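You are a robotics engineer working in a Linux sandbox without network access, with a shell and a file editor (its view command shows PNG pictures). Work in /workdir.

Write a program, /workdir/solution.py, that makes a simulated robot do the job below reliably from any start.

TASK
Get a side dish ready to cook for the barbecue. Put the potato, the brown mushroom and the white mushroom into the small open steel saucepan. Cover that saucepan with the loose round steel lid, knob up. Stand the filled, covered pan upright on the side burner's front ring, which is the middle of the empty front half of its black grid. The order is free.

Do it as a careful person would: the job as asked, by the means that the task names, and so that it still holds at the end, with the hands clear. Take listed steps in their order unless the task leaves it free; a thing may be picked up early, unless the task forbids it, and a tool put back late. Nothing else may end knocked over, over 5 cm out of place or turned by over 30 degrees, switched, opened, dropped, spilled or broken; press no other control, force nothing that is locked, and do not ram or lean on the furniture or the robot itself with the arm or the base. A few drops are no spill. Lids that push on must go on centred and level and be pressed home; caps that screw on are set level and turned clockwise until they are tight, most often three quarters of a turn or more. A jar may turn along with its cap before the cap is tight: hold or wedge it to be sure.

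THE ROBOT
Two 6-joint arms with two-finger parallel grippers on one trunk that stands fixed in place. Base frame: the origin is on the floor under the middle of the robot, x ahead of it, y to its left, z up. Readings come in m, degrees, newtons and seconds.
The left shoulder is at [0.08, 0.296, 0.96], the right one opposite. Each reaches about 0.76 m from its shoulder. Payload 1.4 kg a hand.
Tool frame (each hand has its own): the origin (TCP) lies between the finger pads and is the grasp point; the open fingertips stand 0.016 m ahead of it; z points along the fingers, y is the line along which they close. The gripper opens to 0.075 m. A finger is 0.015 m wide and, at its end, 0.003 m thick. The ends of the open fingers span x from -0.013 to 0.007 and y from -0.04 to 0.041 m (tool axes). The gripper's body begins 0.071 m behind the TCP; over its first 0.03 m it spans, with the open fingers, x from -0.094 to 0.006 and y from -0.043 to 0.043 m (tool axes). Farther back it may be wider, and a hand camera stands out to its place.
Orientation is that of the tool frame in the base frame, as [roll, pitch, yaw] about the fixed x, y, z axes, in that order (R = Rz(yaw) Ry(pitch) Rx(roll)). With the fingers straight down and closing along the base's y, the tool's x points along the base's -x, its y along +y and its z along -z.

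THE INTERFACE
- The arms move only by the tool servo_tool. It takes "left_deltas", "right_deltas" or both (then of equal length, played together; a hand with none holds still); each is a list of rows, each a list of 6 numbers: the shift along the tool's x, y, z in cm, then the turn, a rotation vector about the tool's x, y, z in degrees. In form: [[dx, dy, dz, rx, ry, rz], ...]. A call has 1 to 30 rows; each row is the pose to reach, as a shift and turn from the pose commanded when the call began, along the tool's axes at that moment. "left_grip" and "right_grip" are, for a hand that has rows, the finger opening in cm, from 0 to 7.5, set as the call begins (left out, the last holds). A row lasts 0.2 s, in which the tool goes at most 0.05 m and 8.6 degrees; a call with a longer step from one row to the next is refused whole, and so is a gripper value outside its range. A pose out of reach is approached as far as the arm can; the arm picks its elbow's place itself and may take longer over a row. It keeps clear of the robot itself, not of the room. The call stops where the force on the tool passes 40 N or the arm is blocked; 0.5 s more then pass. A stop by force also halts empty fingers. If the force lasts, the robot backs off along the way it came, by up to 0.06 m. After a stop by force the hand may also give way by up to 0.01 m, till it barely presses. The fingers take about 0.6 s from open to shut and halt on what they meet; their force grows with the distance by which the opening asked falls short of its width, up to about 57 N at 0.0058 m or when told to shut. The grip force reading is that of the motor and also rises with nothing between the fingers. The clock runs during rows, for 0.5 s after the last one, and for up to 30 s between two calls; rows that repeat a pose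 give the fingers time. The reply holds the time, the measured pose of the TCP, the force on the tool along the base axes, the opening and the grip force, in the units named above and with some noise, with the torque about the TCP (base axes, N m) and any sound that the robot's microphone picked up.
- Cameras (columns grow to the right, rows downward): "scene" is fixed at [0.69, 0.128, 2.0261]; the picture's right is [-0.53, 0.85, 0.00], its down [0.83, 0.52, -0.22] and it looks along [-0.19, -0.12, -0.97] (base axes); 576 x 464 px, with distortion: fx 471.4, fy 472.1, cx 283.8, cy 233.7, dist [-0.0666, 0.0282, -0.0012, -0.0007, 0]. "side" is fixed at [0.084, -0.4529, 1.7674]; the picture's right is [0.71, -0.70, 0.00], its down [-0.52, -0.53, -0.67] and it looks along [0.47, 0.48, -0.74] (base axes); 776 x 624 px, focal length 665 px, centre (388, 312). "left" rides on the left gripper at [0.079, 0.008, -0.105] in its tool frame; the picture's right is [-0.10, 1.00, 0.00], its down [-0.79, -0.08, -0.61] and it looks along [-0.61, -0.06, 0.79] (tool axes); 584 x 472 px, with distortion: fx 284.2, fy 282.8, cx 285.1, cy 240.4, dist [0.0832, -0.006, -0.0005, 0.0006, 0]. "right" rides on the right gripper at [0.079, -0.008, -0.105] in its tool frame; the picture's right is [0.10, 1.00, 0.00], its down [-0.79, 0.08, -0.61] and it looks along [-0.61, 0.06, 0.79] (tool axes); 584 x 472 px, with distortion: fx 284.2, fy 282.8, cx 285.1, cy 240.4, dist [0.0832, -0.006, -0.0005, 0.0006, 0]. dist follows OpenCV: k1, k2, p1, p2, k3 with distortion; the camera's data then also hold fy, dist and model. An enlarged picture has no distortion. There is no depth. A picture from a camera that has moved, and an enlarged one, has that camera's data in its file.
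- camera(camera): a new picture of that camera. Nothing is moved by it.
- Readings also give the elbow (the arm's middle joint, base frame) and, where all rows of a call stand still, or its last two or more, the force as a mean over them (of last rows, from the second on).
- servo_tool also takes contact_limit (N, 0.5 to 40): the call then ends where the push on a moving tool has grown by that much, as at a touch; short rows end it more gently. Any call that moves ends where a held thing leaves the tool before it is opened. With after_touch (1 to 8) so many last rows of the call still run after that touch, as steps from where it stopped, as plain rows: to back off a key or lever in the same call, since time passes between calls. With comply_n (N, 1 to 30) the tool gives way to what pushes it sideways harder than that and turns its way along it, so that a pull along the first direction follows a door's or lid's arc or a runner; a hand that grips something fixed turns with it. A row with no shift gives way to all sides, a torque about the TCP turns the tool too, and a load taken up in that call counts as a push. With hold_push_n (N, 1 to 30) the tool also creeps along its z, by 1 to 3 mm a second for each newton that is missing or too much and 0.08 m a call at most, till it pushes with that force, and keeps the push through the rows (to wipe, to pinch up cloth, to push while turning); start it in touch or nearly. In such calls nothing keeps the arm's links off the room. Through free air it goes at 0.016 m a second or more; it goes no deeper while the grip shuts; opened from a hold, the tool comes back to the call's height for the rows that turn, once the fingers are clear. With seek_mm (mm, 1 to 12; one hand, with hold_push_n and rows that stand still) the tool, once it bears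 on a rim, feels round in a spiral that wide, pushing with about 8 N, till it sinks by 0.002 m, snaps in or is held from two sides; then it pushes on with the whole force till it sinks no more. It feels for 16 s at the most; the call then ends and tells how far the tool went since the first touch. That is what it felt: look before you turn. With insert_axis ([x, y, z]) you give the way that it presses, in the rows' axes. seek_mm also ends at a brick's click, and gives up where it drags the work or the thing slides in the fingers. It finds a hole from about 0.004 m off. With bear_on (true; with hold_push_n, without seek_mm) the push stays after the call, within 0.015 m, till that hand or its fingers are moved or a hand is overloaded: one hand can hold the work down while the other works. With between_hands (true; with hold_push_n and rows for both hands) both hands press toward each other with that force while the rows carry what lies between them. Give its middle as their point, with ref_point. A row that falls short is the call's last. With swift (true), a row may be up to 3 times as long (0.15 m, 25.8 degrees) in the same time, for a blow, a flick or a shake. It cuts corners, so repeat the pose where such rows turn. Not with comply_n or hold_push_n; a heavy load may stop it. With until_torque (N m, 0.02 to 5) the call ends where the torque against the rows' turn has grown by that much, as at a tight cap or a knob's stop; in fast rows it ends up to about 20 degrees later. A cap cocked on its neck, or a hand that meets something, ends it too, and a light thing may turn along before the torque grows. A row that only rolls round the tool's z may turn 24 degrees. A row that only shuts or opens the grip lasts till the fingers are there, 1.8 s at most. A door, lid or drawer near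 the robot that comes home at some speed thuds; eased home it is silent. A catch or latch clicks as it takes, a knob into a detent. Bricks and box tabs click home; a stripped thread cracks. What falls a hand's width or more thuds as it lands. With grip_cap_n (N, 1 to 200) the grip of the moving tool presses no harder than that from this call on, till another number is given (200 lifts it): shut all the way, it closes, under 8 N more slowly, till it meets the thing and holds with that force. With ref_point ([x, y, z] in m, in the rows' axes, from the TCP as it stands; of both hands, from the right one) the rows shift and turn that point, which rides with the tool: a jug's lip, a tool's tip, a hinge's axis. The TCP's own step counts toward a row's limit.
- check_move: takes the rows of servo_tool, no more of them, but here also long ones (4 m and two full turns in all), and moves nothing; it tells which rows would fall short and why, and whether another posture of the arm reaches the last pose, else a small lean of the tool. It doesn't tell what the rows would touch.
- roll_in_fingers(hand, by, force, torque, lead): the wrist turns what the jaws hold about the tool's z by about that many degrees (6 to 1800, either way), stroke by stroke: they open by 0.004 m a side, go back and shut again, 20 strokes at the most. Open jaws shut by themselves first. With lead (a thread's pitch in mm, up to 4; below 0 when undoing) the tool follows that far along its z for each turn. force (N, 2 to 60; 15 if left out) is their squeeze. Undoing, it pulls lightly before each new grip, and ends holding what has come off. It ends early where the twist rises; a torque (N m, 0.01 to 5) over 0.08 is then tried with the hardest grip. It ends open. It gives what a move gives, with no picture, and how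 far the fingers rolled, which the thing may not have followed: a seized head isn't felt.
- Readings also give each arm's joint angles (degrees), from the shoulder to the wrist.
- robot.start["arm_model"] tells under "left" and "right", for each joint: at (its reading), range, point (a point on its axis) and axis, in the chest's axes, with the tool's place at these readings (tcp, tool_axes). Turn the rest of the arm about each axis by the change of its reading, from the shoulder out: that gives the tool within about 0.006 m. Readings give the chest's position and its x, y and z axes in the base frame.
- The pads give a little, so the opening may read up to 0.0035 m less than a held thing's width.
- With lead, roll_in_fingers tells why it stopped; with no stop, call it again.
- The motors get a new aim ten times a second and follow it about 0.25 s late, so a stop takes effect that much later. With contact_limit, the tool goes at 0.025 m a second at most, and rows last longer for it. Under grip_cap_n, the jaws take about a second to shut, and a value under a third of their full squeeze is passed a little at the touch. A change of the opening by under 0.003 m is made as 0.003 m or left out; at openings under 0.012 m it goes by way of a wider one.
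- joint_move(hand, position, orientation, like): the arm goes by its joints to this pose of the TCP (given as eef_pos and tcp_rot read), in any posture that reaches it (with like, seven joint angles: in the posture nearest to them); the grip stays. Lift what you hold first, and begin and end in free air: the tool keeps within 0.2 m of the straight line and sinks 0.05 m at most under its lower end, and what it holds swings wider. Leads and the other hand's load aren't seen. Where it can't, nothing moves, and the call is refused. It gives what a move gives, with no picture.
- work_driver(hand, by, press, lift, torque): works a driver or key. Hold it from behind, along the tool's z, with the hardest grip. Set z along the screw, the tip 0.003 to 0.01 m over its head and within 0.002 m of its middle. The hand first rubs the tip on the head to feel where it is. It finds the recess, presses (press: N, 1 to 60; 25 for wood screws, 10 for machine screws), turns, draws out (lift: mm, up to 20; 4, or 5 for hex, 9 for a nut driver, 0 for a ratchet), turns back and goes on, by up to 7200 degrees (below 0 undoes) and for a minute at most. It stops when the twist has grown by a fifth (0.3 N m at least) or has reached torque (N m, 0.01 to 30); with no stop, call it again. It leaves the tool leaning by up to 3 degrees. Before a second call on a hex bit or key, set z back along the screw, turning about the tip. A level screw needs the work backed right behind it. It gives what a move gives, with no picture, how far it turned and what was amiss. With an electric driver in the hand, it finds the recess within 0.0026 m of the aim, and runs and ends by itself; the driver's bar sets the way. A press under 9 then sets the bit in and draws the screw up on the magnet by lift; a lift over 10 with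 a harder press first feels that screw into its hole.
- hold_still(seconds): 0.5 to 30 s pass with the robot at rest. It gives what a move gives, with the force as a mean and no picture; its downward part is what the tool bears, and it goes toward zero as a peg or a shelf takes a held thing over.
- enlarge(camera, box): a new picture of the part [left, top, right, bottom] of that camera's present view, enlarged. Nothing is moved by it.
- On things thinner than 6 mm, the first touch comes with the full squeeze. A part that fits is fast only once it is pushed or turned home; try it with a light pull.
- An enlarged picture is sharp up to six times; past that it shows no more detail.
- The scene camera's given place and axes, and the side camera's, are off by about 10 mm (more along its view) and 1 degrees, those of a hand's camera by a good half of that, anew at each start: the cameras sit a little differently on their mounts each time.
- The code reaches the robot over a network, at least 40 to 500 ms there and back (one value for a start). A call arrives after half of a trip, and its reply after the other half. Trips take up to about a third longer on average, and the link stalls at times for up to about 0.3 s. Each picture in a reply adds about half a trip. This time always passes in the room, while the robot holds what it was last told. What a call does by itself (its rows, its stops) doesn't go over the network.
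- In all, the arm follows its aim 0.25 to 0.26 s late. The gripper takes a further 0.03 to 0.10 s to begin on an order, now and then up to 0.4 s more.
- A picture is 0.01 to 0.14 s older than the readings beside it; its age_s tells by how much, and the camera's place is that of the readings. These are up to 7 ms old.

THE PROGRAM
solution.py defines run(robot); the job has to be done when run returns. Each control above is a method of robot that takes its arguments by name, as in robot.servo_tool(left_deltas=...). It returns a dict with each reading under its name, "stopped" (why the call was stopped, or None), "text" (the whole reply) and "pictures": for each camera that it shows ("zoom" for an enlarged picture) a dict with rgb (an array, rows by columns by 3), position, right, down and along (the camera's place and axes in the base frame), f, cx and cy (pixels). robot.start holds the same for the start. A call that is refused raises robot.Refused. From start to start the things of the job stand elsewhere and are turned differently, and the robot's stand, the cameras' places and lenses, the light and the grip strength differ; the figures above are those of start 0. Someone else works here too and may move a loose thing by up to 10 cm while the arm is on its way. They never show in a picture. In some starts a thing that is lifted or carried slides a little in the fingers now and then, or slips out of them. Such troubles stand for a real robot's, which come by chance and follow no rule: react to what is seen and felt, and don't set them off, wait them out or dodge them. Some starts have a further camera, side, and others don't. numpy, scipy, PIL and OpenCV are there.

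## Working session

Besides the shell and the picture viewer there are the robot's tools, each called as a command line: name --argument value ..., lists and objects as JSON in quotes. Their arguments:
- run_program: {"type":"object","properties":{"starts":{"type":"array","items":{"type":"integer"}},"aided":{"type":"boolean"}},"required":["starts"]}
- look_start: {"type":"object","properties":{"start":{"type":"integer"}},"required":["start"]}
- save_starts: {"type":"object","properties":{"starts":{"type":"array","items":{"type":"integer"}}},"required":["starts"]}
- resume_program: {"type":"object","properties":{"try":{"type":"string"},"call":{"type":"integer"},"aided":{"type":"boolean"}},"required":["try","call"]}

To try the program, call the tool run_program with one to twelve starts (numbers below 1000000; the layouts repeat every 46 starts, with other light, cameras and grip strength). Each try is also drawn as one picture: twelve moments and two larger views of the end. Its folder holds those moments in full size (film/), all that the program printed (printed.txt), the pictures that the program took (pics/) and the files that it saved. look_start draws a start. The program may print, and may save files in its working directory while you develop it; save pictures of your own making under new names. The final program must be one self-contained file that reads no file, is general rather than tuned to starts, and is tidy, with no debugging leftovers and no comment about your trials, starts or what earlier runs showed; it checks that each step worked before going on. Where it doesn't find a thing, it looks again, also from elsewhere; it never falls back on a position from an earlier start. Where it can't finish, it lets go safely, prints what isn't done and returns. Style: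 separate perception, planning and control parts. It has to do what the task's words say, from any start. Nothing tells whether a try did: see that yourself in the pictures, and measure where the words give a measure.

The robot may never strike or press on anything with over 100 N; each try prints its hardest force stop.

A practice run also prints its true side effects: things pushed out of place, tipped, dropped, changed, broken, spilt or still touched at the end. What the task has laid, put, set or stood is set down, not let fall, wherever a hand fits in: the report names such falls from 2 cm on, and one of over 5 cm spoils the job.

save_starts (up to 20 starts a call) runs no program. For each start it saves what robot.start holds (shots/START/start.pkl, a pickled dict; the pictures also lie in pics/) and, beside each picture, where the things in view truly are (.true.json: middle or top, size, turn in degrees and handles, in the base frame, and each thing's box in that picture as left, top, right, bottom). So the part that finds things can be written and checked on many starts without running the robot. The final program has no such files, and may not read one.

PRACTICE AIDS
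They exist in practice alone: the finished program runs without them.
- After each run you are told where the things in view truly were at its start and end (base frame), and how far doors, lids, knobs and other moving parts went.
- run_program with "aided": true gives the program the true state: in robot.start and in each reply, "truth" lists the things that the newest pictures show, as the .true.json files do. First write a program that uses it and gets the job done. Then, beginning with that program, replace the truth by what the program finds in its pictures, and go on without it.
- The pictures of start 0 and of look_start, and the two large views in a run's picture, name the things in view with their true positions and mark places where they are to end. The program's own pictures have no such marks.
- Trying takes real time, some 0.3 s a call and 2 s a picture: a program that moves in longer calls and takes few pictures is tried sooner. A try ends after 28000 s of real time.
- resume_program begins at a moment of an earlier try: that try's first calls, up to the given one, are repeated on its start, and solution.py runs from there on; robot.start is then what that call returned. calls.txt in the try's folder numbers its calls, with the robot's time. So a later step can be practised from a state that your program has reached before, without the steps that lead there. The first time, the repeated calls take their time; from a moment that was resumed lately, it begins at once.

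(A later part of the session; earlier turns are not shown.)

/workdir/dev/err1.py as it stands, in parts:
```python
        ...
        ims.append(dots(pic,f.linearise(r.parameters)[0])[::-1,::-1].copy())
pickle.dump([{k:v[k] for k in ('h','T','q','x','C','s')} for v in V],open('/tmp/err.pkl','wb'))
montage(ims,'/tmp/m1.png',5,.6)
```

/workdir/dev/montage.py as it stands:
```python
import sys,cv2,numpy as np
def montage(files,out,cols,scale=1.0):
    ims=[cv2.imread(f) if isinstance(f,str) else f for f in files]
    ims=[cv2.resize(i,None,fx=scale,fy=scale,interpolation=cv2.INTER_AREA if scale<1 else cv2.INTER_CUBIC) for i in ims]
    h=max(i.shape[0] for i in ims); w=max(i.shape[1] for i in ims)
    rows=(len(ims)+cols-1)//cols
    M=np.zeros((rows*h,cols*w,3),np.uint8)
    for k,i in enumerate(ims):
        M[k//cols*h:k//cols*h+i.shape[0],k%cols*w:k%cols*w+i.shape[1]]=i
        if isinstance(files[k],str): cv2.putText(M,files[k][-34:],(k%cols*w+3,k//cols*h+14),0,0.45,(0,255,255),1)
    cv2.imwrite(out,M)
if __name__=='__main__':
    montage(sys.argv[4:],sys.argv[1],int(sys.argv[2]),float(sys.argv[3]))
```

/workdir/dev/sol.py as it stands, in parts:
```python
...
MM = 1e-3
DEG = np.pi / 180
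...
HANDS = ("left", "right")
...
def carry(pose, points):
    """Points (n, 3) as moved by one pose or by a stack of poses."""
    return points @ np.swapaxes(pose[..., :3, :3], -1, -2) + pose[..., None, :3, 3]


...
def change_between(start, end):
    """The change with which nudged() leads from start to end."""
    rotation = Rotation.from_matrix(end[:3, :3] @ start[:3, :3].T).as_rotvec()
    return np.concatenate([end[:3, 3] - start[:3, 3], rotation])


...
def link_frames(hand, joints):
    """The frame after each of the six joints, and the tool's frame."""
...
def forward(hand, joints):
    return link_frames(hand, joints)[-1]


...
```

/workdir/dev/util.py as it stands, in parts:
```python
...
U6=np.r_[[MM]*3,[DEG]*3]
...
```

View /tmp/m1.png

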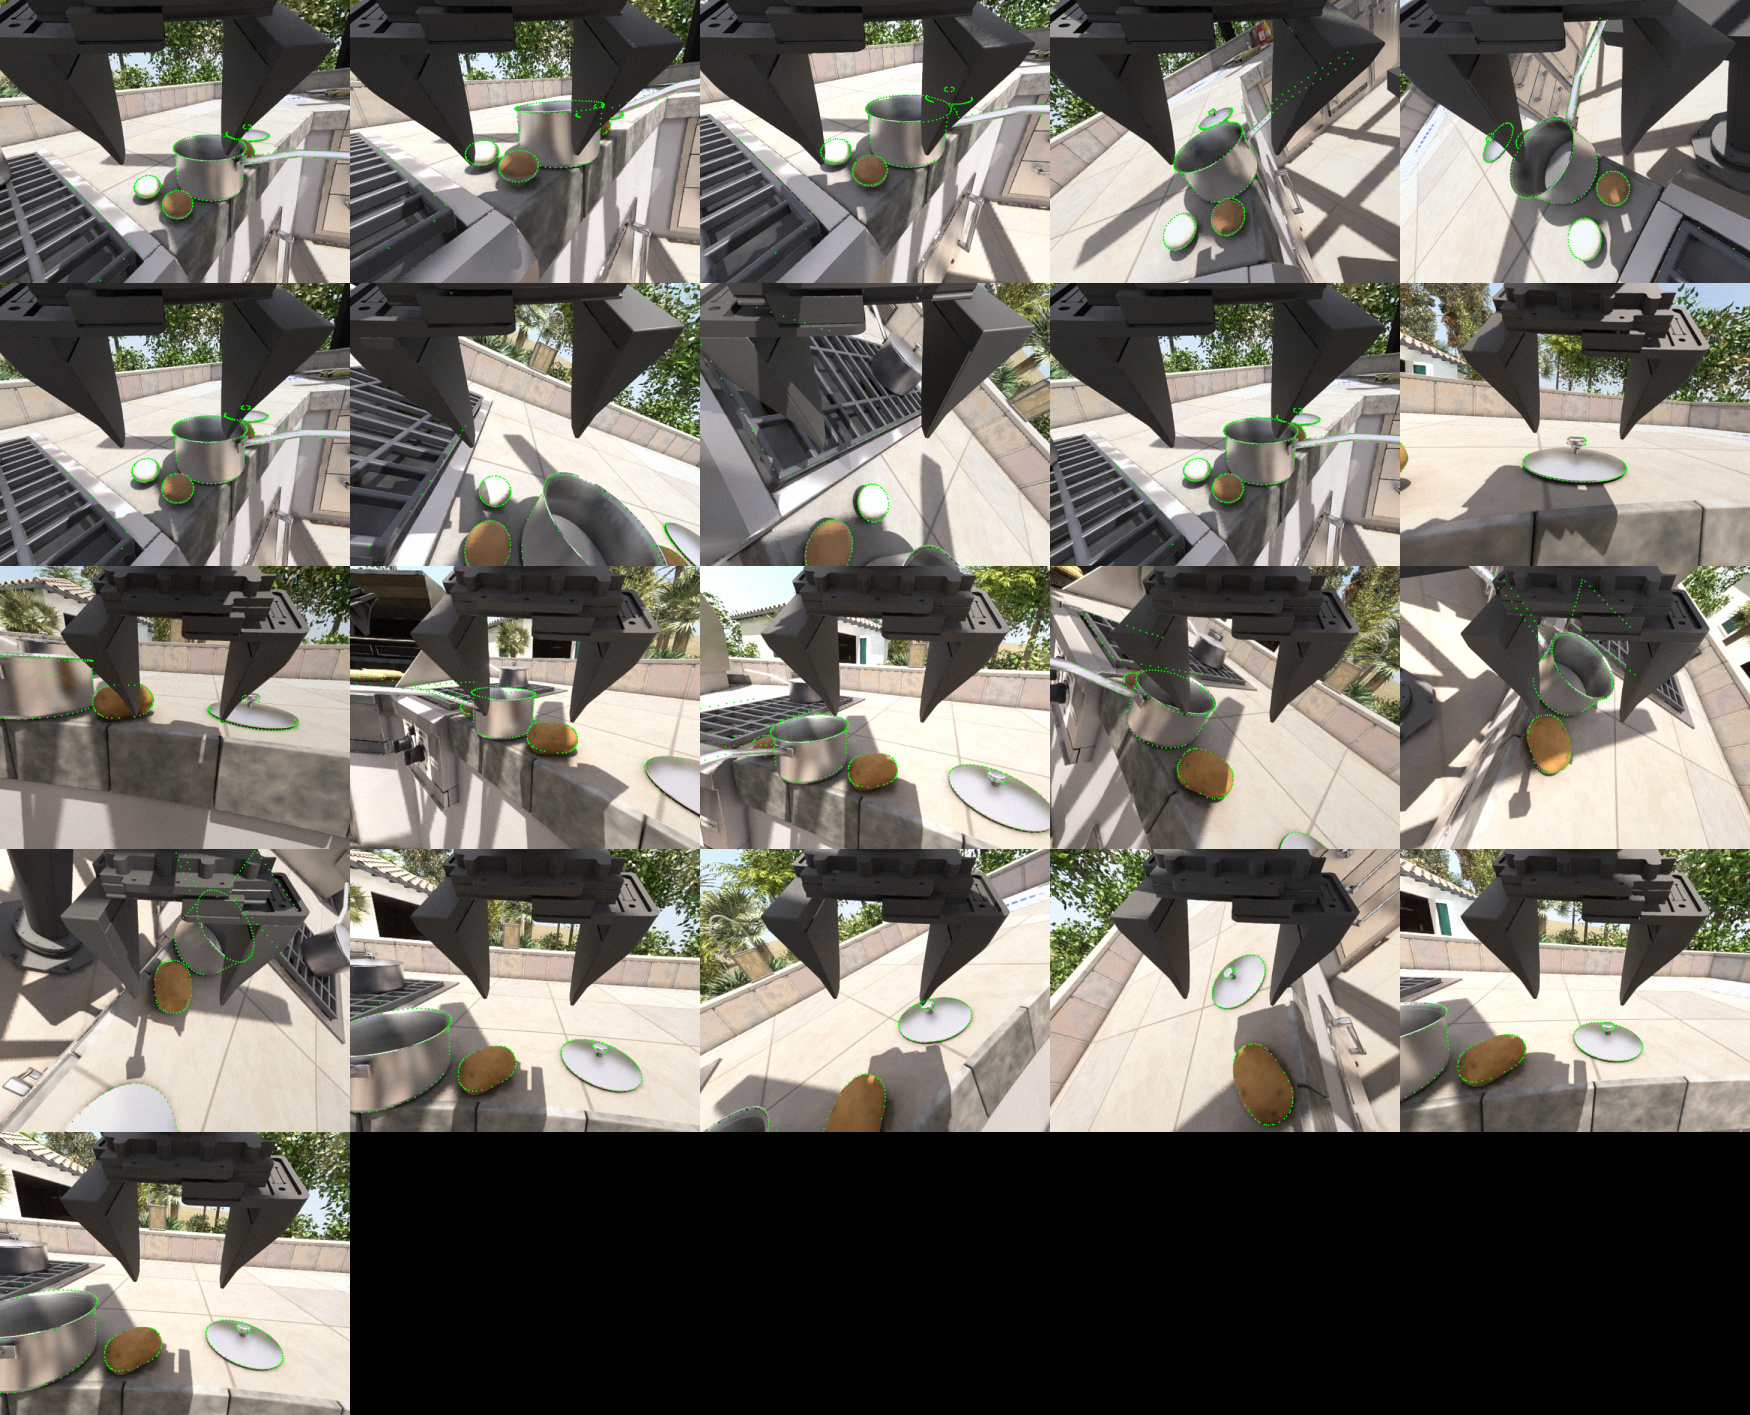

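```bash
cd /workdir && cat > dev/err2.py <<'E'
from util import *
V=pickle.load(open('/tmp/err.pkl','rb'))
AX='zyyyxz'
def jac(h,q):
    T=forward(h,q); return np.stack([change_between(T,forward(h,q+1e-5*e))/1e-5 for e in np.eye(6)],1)
def torque(h,q):
    def pot(q):
        F=link_frames(h,q)
        return 9.8*(1.0*carry(F[1],np.array([[0,0,.13]]))[0,2]+.8*carry(F[2],np.array([[-.06,0,.1]]))[0,2]+.4*F[3][2,3]+.35*F[4][2,3]+.9*carry(F[6],np.array([[-.035,0,-.1]]))[0,2])
    return -np.array([(pot(q+1e-5*e)-pot(q))/1e-5 for e in np.eye(6)])
for h in HANDS:
  W=[v for v in V if v['h']==h]
  for model in ['off','off+sag','off+sag+mount','off+sag+play+mount']:
    A=[];b=[];raw=[]
    for v in W:
        J=jac(h,v['q']); t=torque(h,v['q']); R=v['T'][:3,:3]
        cols=[J*DEG]
        if 'sag' in model: cols.append(J*t*np.array([.1,.1,.15,.5,.5,.5])*DEG)
        if 'play' in model: cols.append(J*np.tanh(t/.05)*.5*DEG)
        if 'mount' in model:
            B=np.zeros((6,6)); B[:3,:3]=R*1.5*MM; B[3:,3:]=R*.5*DEG; cols.append(B)
        a=np.hstack(cols); Wt=np.linalg.inv(np.linalg.cholesky(v['C']+np.diag(np.r_[[.7*MM]*3,[.15*DEG]*3]**2)))
        A.append(Wt@a); b.append(Wt@v['x']); raw.append(a)
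    A=np.vstack(A); b=np.concatenate(b); y=np.linalg.solve(A.T@A+np.eye(A.shape[1]),A.T@b)
    res=np.array([(v['x']-a@y)/U6 for v,a in zip(W,raw)])
    print(h,model,'chi',np.mean((A@y-b)**2).round(2),'rms',res.std(0)); print(y.reshape(-1,6))
  print(np.c_[res,[torque(h,v['q']) for v in W]])
E
python3 dev/err2.py
```

```text
left off chi 2.32 rms [2.74 1.22 2.6  0.29 0.74 0.19]
[[ 0.09  1.48 -1.51  0.93  0.35  0.37]]
left off+sag chi 2.09 rms [2.58 1.25 2.3  0.29 0.76 0.19]
[[ 0.09  2.37 -1.4   0.76  0.34  0.37]
 [ 0.   -1.2  -0.18  0.44  0.06  0.11]]
left off+sag+mount chi 1.82 rms [2.13 1.57 2.36 0.38 0.7  0.22]
[[-0.06  1.81 -0.61  0.56  0.52  0.26]
 [ 0.   -1.14 -0.21 -0.05 -0.39  0.01]
 [-1.06  0.79  0.52  0.3   0.39 -0.07]]
left off+sag+play+mount chi 1.78 rms [2.08 1.54 2.34 0.38 0.71 0.22]
[[-0.04  1.6  -0.55  0.6   0.52  0.27]
 [ 0.   -1.31 -0.24 -0.27 -0.22  0.01]
 [ 0.    0.8  -0.27  0.3  -0.26 -0.01]
 [-1.19  0.81  0.48  0.21  0.18 -0.07]]
[[ 1.34  0.27  0.09  0.12 -0.28  0.1  -0.    6.29  5.2   0.78  0.02 -0.  ]
 [ 1.78 -0.33  0.84  0.31  0.54  0.14 -0.    7.1   5.75  0.81  0.02 -0.  ]
 [ 0.53  1.66  2.58  0.02  0.97 -0.1  -0.    8.07  5.17  0.55  0.01 -0.  ]
 [ 0.48 -0.4  -6.13 -0.02 -1.08 -0.25 -0.    6.96  5.27  0.79 -0.04 -0.03]
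 [-0.79  0.61  0.74 -0.18  0.48 -0.13 -0.    7.48  5.44  0.87 -0.05 -0.05]
 [ 0.48 -1.64 -0.84  0.26 -0.15 -0.14 -0.    6.63  5.23  0.77  0.03 -0.  ]
 [-4.51 -2.26  1.71  0.39 -0.86 -0.02 -0.    8.16  5.29  0.91  0.07  0.04]
 [-3.18 -3.74 -0.35  1.19 -1.16  0.55 -0.    7.4   5.64  0.91  0.13  0.05]
 [ 1.67 -0.18 -0.7   0.04 -0.13  0.06 -0.    6.42  5.23  0.78  0.03  0.  ]]
right off chi 3.3 rms [1.66 3.15 1.23 0.45 0.71 0.4 ]
[[ 0.56  1.93 -1.79  1.91 -1.67  0.73]]
right off+sag chi 2.94 rms [1.82 3.13 1.24 0.45 0.62 0.4 ]
[[ 0.6   2.31 -0.79  0.78 -1.74  0.78]
 [ 0.   -0.49 -1.21  2.52 -0.66  0.19]]
right off+sag+mount chi 2.29 rms [1.42 2.75 1.07 0.42 0.53 0.45]
[[ 0.27  1.52  0.04  0.34 -1.25  0.58]
 [ 0.   -0.23 -1.18  2.22 -0.05  0.24]
 [-1.22  1.17  0.52  0.5   1.44 -0.01]]
right off+sag+play+mount chi 2.26 rms [1.42 2.73 1.09 0.4  0.53 0.49]
[[ 0.27  1.31 -0.02  0.31 -1.26  0.58]
 [ 0.   -0.3  -1.18  2.18  0.15 -0.01]
 [ 0.    0.66 -0.01  0.16 -0.09  0.41]
 [-1.22  1.21  0.37  0.55  1.39 -0.02]]
[[-0.26 -1.89  0.41  0.28  0.36  0.67 -0.    9.27  6.06  1.1  -0.01 -0.  ]
 [-1.44 -3.17  0.49  0.39 -0.77  0.27 -0.    7.52  5.8   0.84 -0.1  -0.  ]
 [-1.04  3.02 -0.37 -0.37 -0.57  0.08 -0.    7.1   5.34  0.58 -0.23  0.  ]
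 [ 3.15  0.37 -1.21 -0.08  0.23  0.13 -0.    6.86  5.06  0.82 -0.12 -0.  ]
 [ 2.03 -3.65  1.74  0.62  0.55  0.19 -0.    7.82  5.36  0.92  0.05  0.04]
 [ 0.85 -3.74  0.46  0.42 -0.27  0.63 -0.    8.15  5.6   0.94  0.07  0.05]
 [ 2.4   0.39  1.69 -0.19  1.2   0.14 -0.    8.25  5.81  0.97  0.03  0.05]
 [ 2.2   4.98  0.15 -0.61  0.48 -0.22 -0.    7.42  5.13  0.91 -0.02  0.  ]
 [ 0.05  1.61  1.33 -0.33  0.35  0.06 -0.    8.73  5.17  0.89 -0.11 -0.04]
 [ 0.9  -0.85 -1.92 -0.03  0.19 -0.96 -0.    8.33  5.56  0.9  -0.13 -0.05]
 [ 0.12 -0.09  1.39  0.14  0.73  0.81 -0.    7.26  5.38  0.91  0.   -0.  ]
 [ 2.37  3.31  0.84 -0.66  0.44 -0.57 -0.    7.3   5.11  0.9  -0.01  0.  ]]
```

```bash
cd /workdir && cat runs/007_start22/printed.txt | cut -c1-150 | head -60; python3 - <<'E'
import pickle
d=pickle.load(open('shots/0/start.pkl','rb'))
for j in d['arm_model']['left']['joints']: print(j)
E
```

```text
right t 1.5 err mm [-0.9 -1.5 -5.2] deg [-0.   0.9 -0.1] F [-1.0, 0.9, -2.2] w 0.0749 []
right J t 3.8 q [-16.  11.  84.  35.   4.  -4.] err mm [0.2 3.2 6.8] deg [ 0.2 -0.3 -0.1] F [5.8, -0.7, 3.5] []
jm 5.0 [-2.  -0.8 -0.4] [-0.19 -0.33  0.49  0.05  0.29 -0.26] [-10.3, 1.7, -5.4] 0.0749 0.0
hold 7.7 [-1.8  0.  -0.3] [-0.11 -0.43  0.69 -0.15  0.31 -0.27] [-6.8, 0.7, -3.4] 0.0749 0.0
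zero 8.6 [-1.8  0.  -0.3] [-0.11 -0.43  0.69 -0.15  0.31 -0.27] [-5.5, 1.3, -3.6] 0.0749 0.1
down3 9.4 [-1.6 -0.2  0.2] [-0.11 -0.44  0.66 -0.21  0.24 -0.2 ] [5.1, -1.5, 3.4] 0.0749 0.0
down3 10.3 [-1.1 -0.3 -3. ] [-0.13 -0.48  1.45 -0.97  0.33 -0.27] [2.1, -0.2, 1.3] 0.0749 0.0
down3 11.3 [-1.2  0.1 -8.5] [-0.08 -0.49  2.55 -1.76  0.28 -0.25] [2.8, -1.1, 1.8] 0.0749 0.0
down3 12.2 [ -0.6   0.1 -11.6] [-0.06 -0.57  3.46 -2.68  0.27 -0.24] [1.8, -0.5, 3.1] 0.0749 0.3
down3 13.1 [ -0.4  -0.9 -14.7] [-0.16 -0.59  4.2  -3.41  0.27 -0.24] [9.7, -1.8, 5.0] 0.0749 0.0
up3 14.0 [ -0.8   0.2 -16.1] [-0.05 -0.5   4.21 -3.19  0.25 -0.25] [-4.3, 0.3, -3.0] 0.0749 0.0
up3 14.9 [ 0.5 -0.8 -9.6] [-0.15 -0.43  2.97 -2.63  0.34 -0.28] [-5.6, 1.5, -4.0] 0.0749 0.1
up3 15.8 [ 0.1 -0.2 -5.6] [-0.09 -0.39  1.98 -1.68  0.3  -0.24] [-9.2, 1.2, -3.6] 0.0749 0.2
up3 16.7 [-0.3 -0.1 -3.1] [-0.08 -0.37  1.38 -1.1   0.3  -0.24] [-5.5, 0.2, -3.0] 0.0749 0.1
up3 17.6 [-0.2  0.1  1.4] [-0.03 -0.44  0.64 -0.59  0.16 -0.19] [-6.4, 1.3, -2.3] 0.0749 0.1
up3 18.5 [-0.8  0.1  5.8] [-0.04 -0.34 -0.56  0.5   0.18 -0.21] [-8.6, 2.1, -5.0] 0.0749 0.1
up3 19.4 [-0.6 -0.3  9. ] [-0.09 -0.14 -1.55  1.2   0.21 -0.23] [-5.9, 1.6, -3.9] 0.0749 0.0
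back to cmd=P 20.3 [ 0.5 -0.2  6.4] [-0.05 -0.12 -0.91  0.44  0.18 -0.2 ] [6.4, -1.6, 3.7] 0.0749 0.1
y+3 21.1 [0.1 1.4 3.8] [ 0.14 -0.05 -0.68  0.53  0.03 -0.1 ] [1.8, -0.9, 2.0] 0.0749 0.1
y+3 22.0 [0.3 4.6 2.6] [ 0.5  -0.16 -0.29  0.34 -0.18  0.07] [-0.2, 0.1, 0.7] 0.0749 0.1
y+3 22.9 [ 0.3  7.2 -0.2] [ 0.81 -0.15  0.16  0.18 -0.42  0.26] [7.1, -1.7, 3.4] 0.0749 0.0
y-3 23.8 [ 0.2  6.  -0.8] [ 0.69 -0.03  0.04  0.27 -0.41  0.24] [-7.9, 1.5, -4.0] 0.0749 0.1
y-3 24.7 [ 0.1  4.4 -0.4] [ 0.52  0.07 -0.21  0.43 -0.35  0.2 ] [-4.4, 0.3, -2.1] 0.0749 0.1
y-3 25.6 [-0.6  1.7 -0.3] [ 0.24  0.03 -0.17  0.43 -0.37  0.21] [-5.3, 1.4, -1.9] 0.0749 0.0
y-3 26.6 [-0.8 -1.8  0.8] [-0.17  0.04 -0.32  0.37 -0.1   0.08] [-5.7, 1.7, -2.7] 0.0749 0.1
y-3 27.5 [ 0.  -4.7  2.2] [-0.47  0.22 -0.73  0.32  0.06 -0.04] [-6.6, 2.1, -3.6] 0.0749 0.0
cmd=P 28.4 [ 0.4 -2.2  2.5] [-0.17  0.18 -0.75  0.36 -0.11  0.02] [2.2, 0.2, 1.8] 0.0749 0.1
x-50 29.9 [-48.    2.   -4.9] [ -1.05 -12.1   18.84  -5.92   0.49  -0.38] [7.3, -1.0, 2.4] 0.0749 0.0
hold 31.5 [-48.    2.   -5.1] [ -1.04 -12.02  18.71  -5.78   0.49  -0.39] [4.9, -0.1, 1.6] 0.0749 0.0
P 33.0 [-2.  -1.   4.2] [-0.21 -0.73  0.44 -0.11  0.3  -0.31] [-12.1, 1.2, -5.2] 0.0749 0.1
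hold 34.7 [-1.9 -1.   4.6] [-0.2  -0.79  0.51 -0.21  0.3  -0.3 ] [-6.7, 0.6, -3.2] 0.0749 0.1
z-40 36.3 [  0.1  -1.6 -40.1] [-0.24 -0.84 10.28 -9.02  0.4  -0.37] [4.6, -0.9, 1.7] 0.0749 0.1
hold 37.9 [  0.   -1.6 -40.1] [-0.22 -0.87 10.32 -9.04  0.31 -0.29] [3.5, 0.0, 1.2] 0.0749 0.1
P 39.6 [-0.2 -1.3  6.1] [-0.2  -0.4  -0.34  0.04  0.3  -0.29] [-2.4, 0.3, -1.3] 0.0749 0.1
hold 41.2 [-0.2 -1.2  6.1] [-0.19 -0.4  -0.33  0.04  0.3  -0.28] [-4.7, 0.8, -2.0] 0.0749 0.1
z-40 slow 44.3 [  0.   -1.3 -43.5] [-0.18 -0.65 10.56 -9.2   0.27 -0.27] [4.6, -1.6, 1.8] 0.0749 0.0
P slow 47.4 [-1.6 -0.2 -3.3] [-0.09 -0.42  1.32 -0.69  0.19 -0.26] [-3.0, 1.4, -2.0] 0.0749 0.1
grip 5 48.5 [-1.6 -0.5  0.4] [-0.11 -0.42  0.58 -0.15  0.14 -0.2 ] [0.1, -0.4, 0.3] 0.05 0.1
grip 4.6 49.6 [-1.6 -0.5  0.4] [-0.11 -0.42  0.58 -0.15  0.14 -0.2 ] [0.8, -0.4, 0.0] 0.0461 0.1
grip 3 50.8 [-1.6 -0.5  0.3] [-0.11 -0.42  0.61 -0.18  0.14 -0.2 ] [-0.6, -0.5, 0.8] 0.0299 0.0
grip 0 51.9 [-1.6 -0.5  0.3] [-0.11 -0.42  0.61 -0.18  0.14 -0.2 ] [0.2, -0.7, 0.3] 0.0 45.2
grip 7.5 53.1 [-1.6 -0.4  0.3] [-0.1  -0.43  0.62 -0.19  0.13 -0.19] [1.8, 0.1, 1.1] 0.0749 0.2
z-60 55.1 [ -0.8  -1.2 -66.6] [ -0.17  -0.68  15.8  -14.31   0.18  -0.2 ] [7.0, -1.8, 2.2] 0.0749 0.1
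STOP servo_tool stopped in row 3 (right hand): the force on the tool changed by as much as was asked; the commanded pose now lies on the row's line, a
touch 56.3 [ -1.5  -1.  -70.7] [ -0.2   -0.79  16.9  -15.31   0.31  -0.22] [6.4, -0.8, 1.1] 0.0749 0.1
stopped in row 3 (right hand): the force on the tool changed by as much as was asked; the commanded pose now lies on the row's line, as far along as t
zero 57.2 [ -0.7  -0.6 -70.5] [ -0.12  -0.78  16.96 -15.58   0.23  -0.23] [3.7, -0.3, 2.0] 0.0749 0.1
STOP servo_tool stopped in row 10 (right hand): the force on the tool changed by as much as was asked; the commanded pose now lies on the row's line, 
touch 60.2 [ -1.5  -0.3 -92.6] [ -0.1   -0.8   22.49 -21.79   0.21  -0.26] [-2.5, 0.4, -1.8] 0.0749 0.0
stopped in row 10 (right hand): the force on the tool changed by as much as was asked; the commanded pose now lies on the row's line, as far along as 
zero 61.1 [ -1.3  -0.4 -91.2] [ -0.09  -0.74  22.02 -21.27   0.12  -0.19] [-3.9, 0.4, -1.8] 0.0749 0.1
up30 62.4 [ -2.1   0.2 -70.6] [ -0.06  -0.85  16.86 -15.     0.17  -0.2 ] [-6.5, 0.9, -3.8] 0.0749 0.0Traceback (most recent call last):
  File "<stdin>", line 3, in <module>
KeyError: 'joints'
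```

```bash
cd /workdir && python3 - <<'E'
import sys; sys.path.insert(0,'dev')
from util import *
L=pickle.load(open('runs/006_start10/log.pkl','rb'))
Z=[o['pictures']['zoom']['rgb'][...,::-1] for n,k,o in L if n=='enlarge']
print(len(Z),[z.shape for z in Z])
montage([np.ascontiguousarray(Z[i]) for i in (0,6,4,10,2,8)],'/tmp/m1.png',3,.8)
E
```

```text
20 [(624, 776, 3), (624, 776, 3), (624, 776, 3), (624, 776, 3), (624, 776, 3), (624, 776, 3), (461, 576, 3), (461, 576, 3), (461, 576, 3), (461, 576, 3), (461, 576, 3), (461, 576, 3), (475, 584, 3), (475, 584, 3), (475, 584, 3), (475, 584, 3), (475, 584, 3), (475, 584, 3), (475, 584, 3), (475, 584, 3)]
```

View /tmp/m1.png

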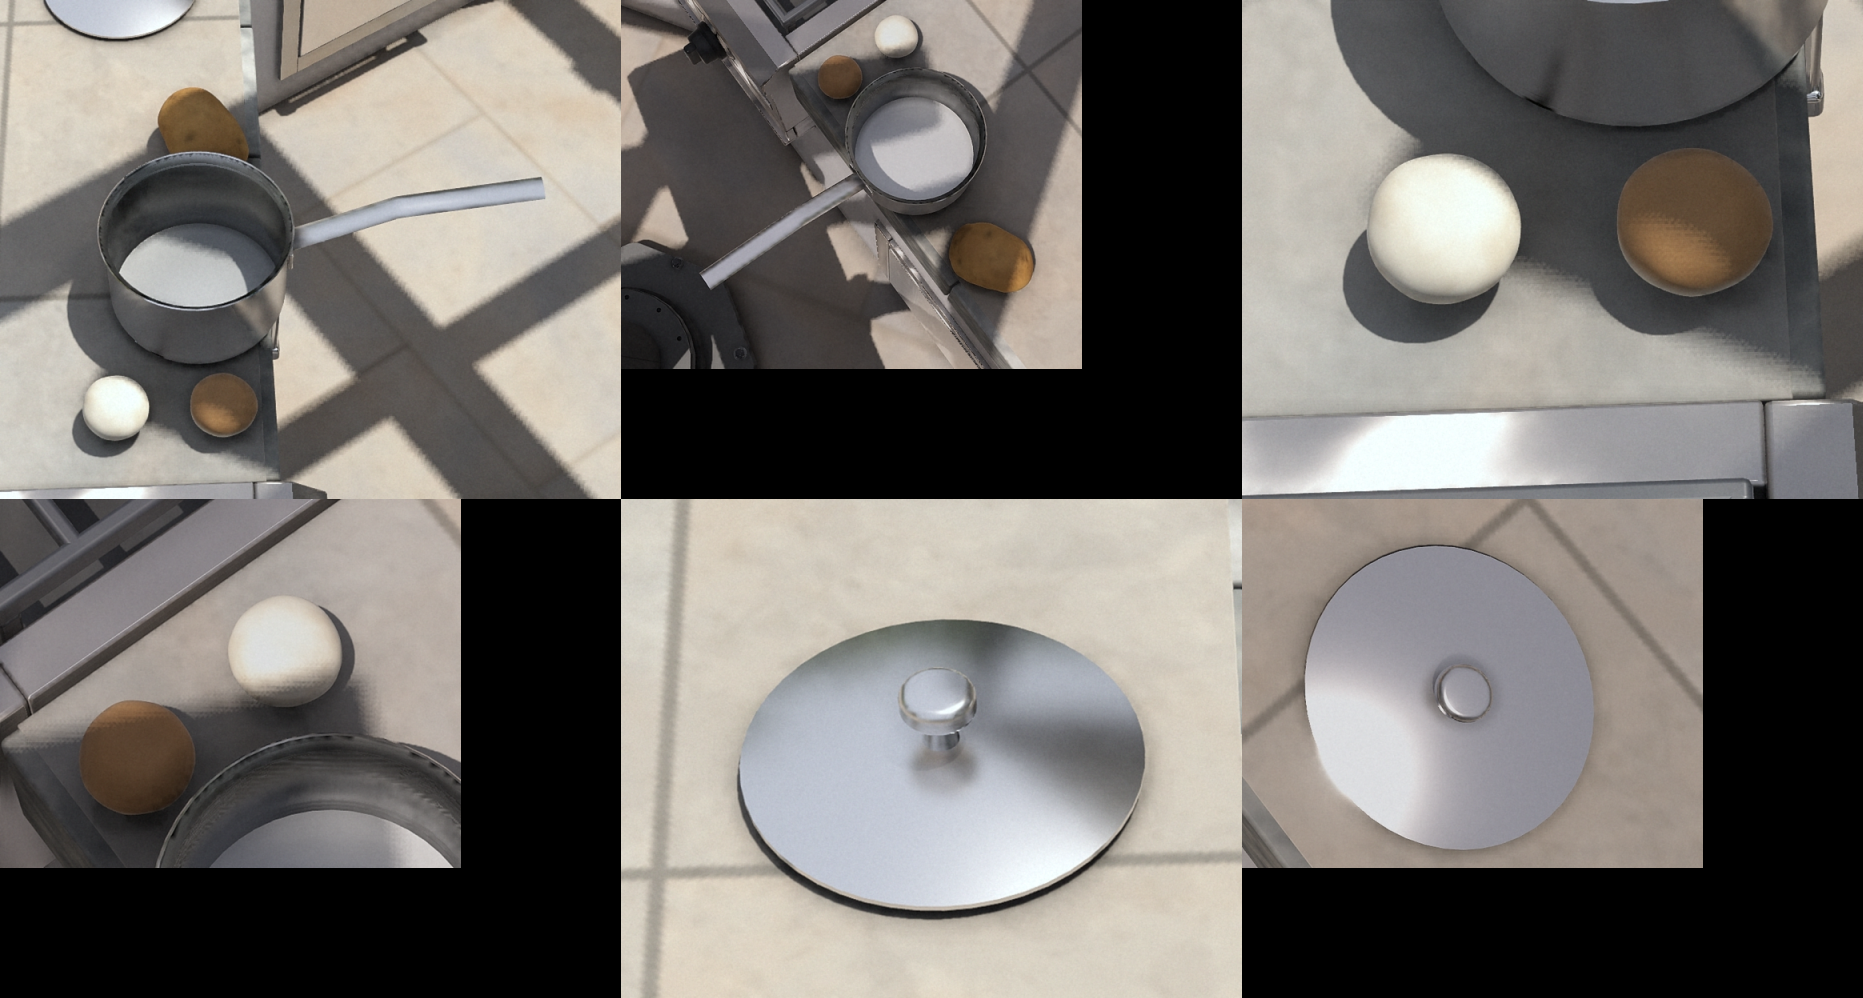

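```bash
cd /workdir && python3 - <<'E'
import pickle
d=pickle.load(open('shots/0/start.pkl','rb'))
print(d['arm_model']['left'])
L=pickle.load(open('runs/007_start22/log.pkl','rb'))
print([o['text'] for n,k,o in L if o.get('stopped')][0][:1500])
E
```

```text
{'at': [10.92, 7.59, 0.0, 118.64, 53.4, 89.63, 10.94], 'range': [[-148.0, 173.0], [-88.0, 118.0], [0.0, 0.0], [2.0, 175.0], [-88.0, 88.0], [2.0, 178.0], [-118.0, 118.0]], 'point': [[0.06, 0.3, -0.0409], [0.0796, 0.2962, 0.0], [0.0796, 0.2962, 0.0], [0.1139, 0.2896, 0.2617], [0.3427, 0.2454, 0.1653], [0.382, 0.2379, 0.0915], [0.3434, 0.2451, 0.056]], 'axis': [[0.0, 0.0, -1.0], [0.1895, 0.9819, 0.0], [0.0, 0.0, 0.0], [0.1895, 0.9819, 0.0], [0.1895, 0.9819, 0.0], [0.9819, -0.1894, 0.0063], [-0.005, 0.0075, 1.0]], 'slides': [False, False, False, False, False, False, False], 'tcp': [0.3, 0.2441, -0.0752], 'tool_axes': [[-1.0, -0.0004, -0.005], [-0.0004, 1.0, -0.0075], [0.005, -0.0075, -1.0]]}
clock: 56.3
left_eef_pos: [0.3057, 0.3021, 0.8845]
left_tcp_rot: [179.7, 0.0, 180.0]
left_ft_force: [-1.1, -0.8, 0.4]
left_wrist_torque: [0.0, -0.02, -0.01]
left_gripper_width: 0.0749
left_grip_force: 0.1
left_joint angles: [-0.3, 8.0, 0.0, 118.3, 53.6, 90.3, -0.3]
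left_elbow: [0.117, 0.3, 1.221]
right_eef_pos: [0.6185, -0.421, 0.9693]
right_tcp_rot: [179.9, 49.2, 170.1]
right_ft_force: [6.4, -0.8, 1.1]
right_wrist_torque: [-0.01, 0.16, -0.01]
right_gripper_width: 0.0749
right_grip_force: 0.1
right_joint angles: [-12.7, 33.9, 0.0, 74.3, 22.7, 87.8, -1.9]
right_elbow: [0.2229, -0.3369, 1.1791]
right joints allow a turn about the tool's z of: [120.0, -120.0]
chest position: [0.0, 0.0001, 0.96]
chest axes: [[1.0, 0.0, 0.0], [0.0, 1.0, 0.0], [0.0, 0.0, 1.0]]
stopped in row 3 (right hand): the force on the tool changed by as much as was asked; the commanded pose now lies on the row's line, as far along as the tool got
```

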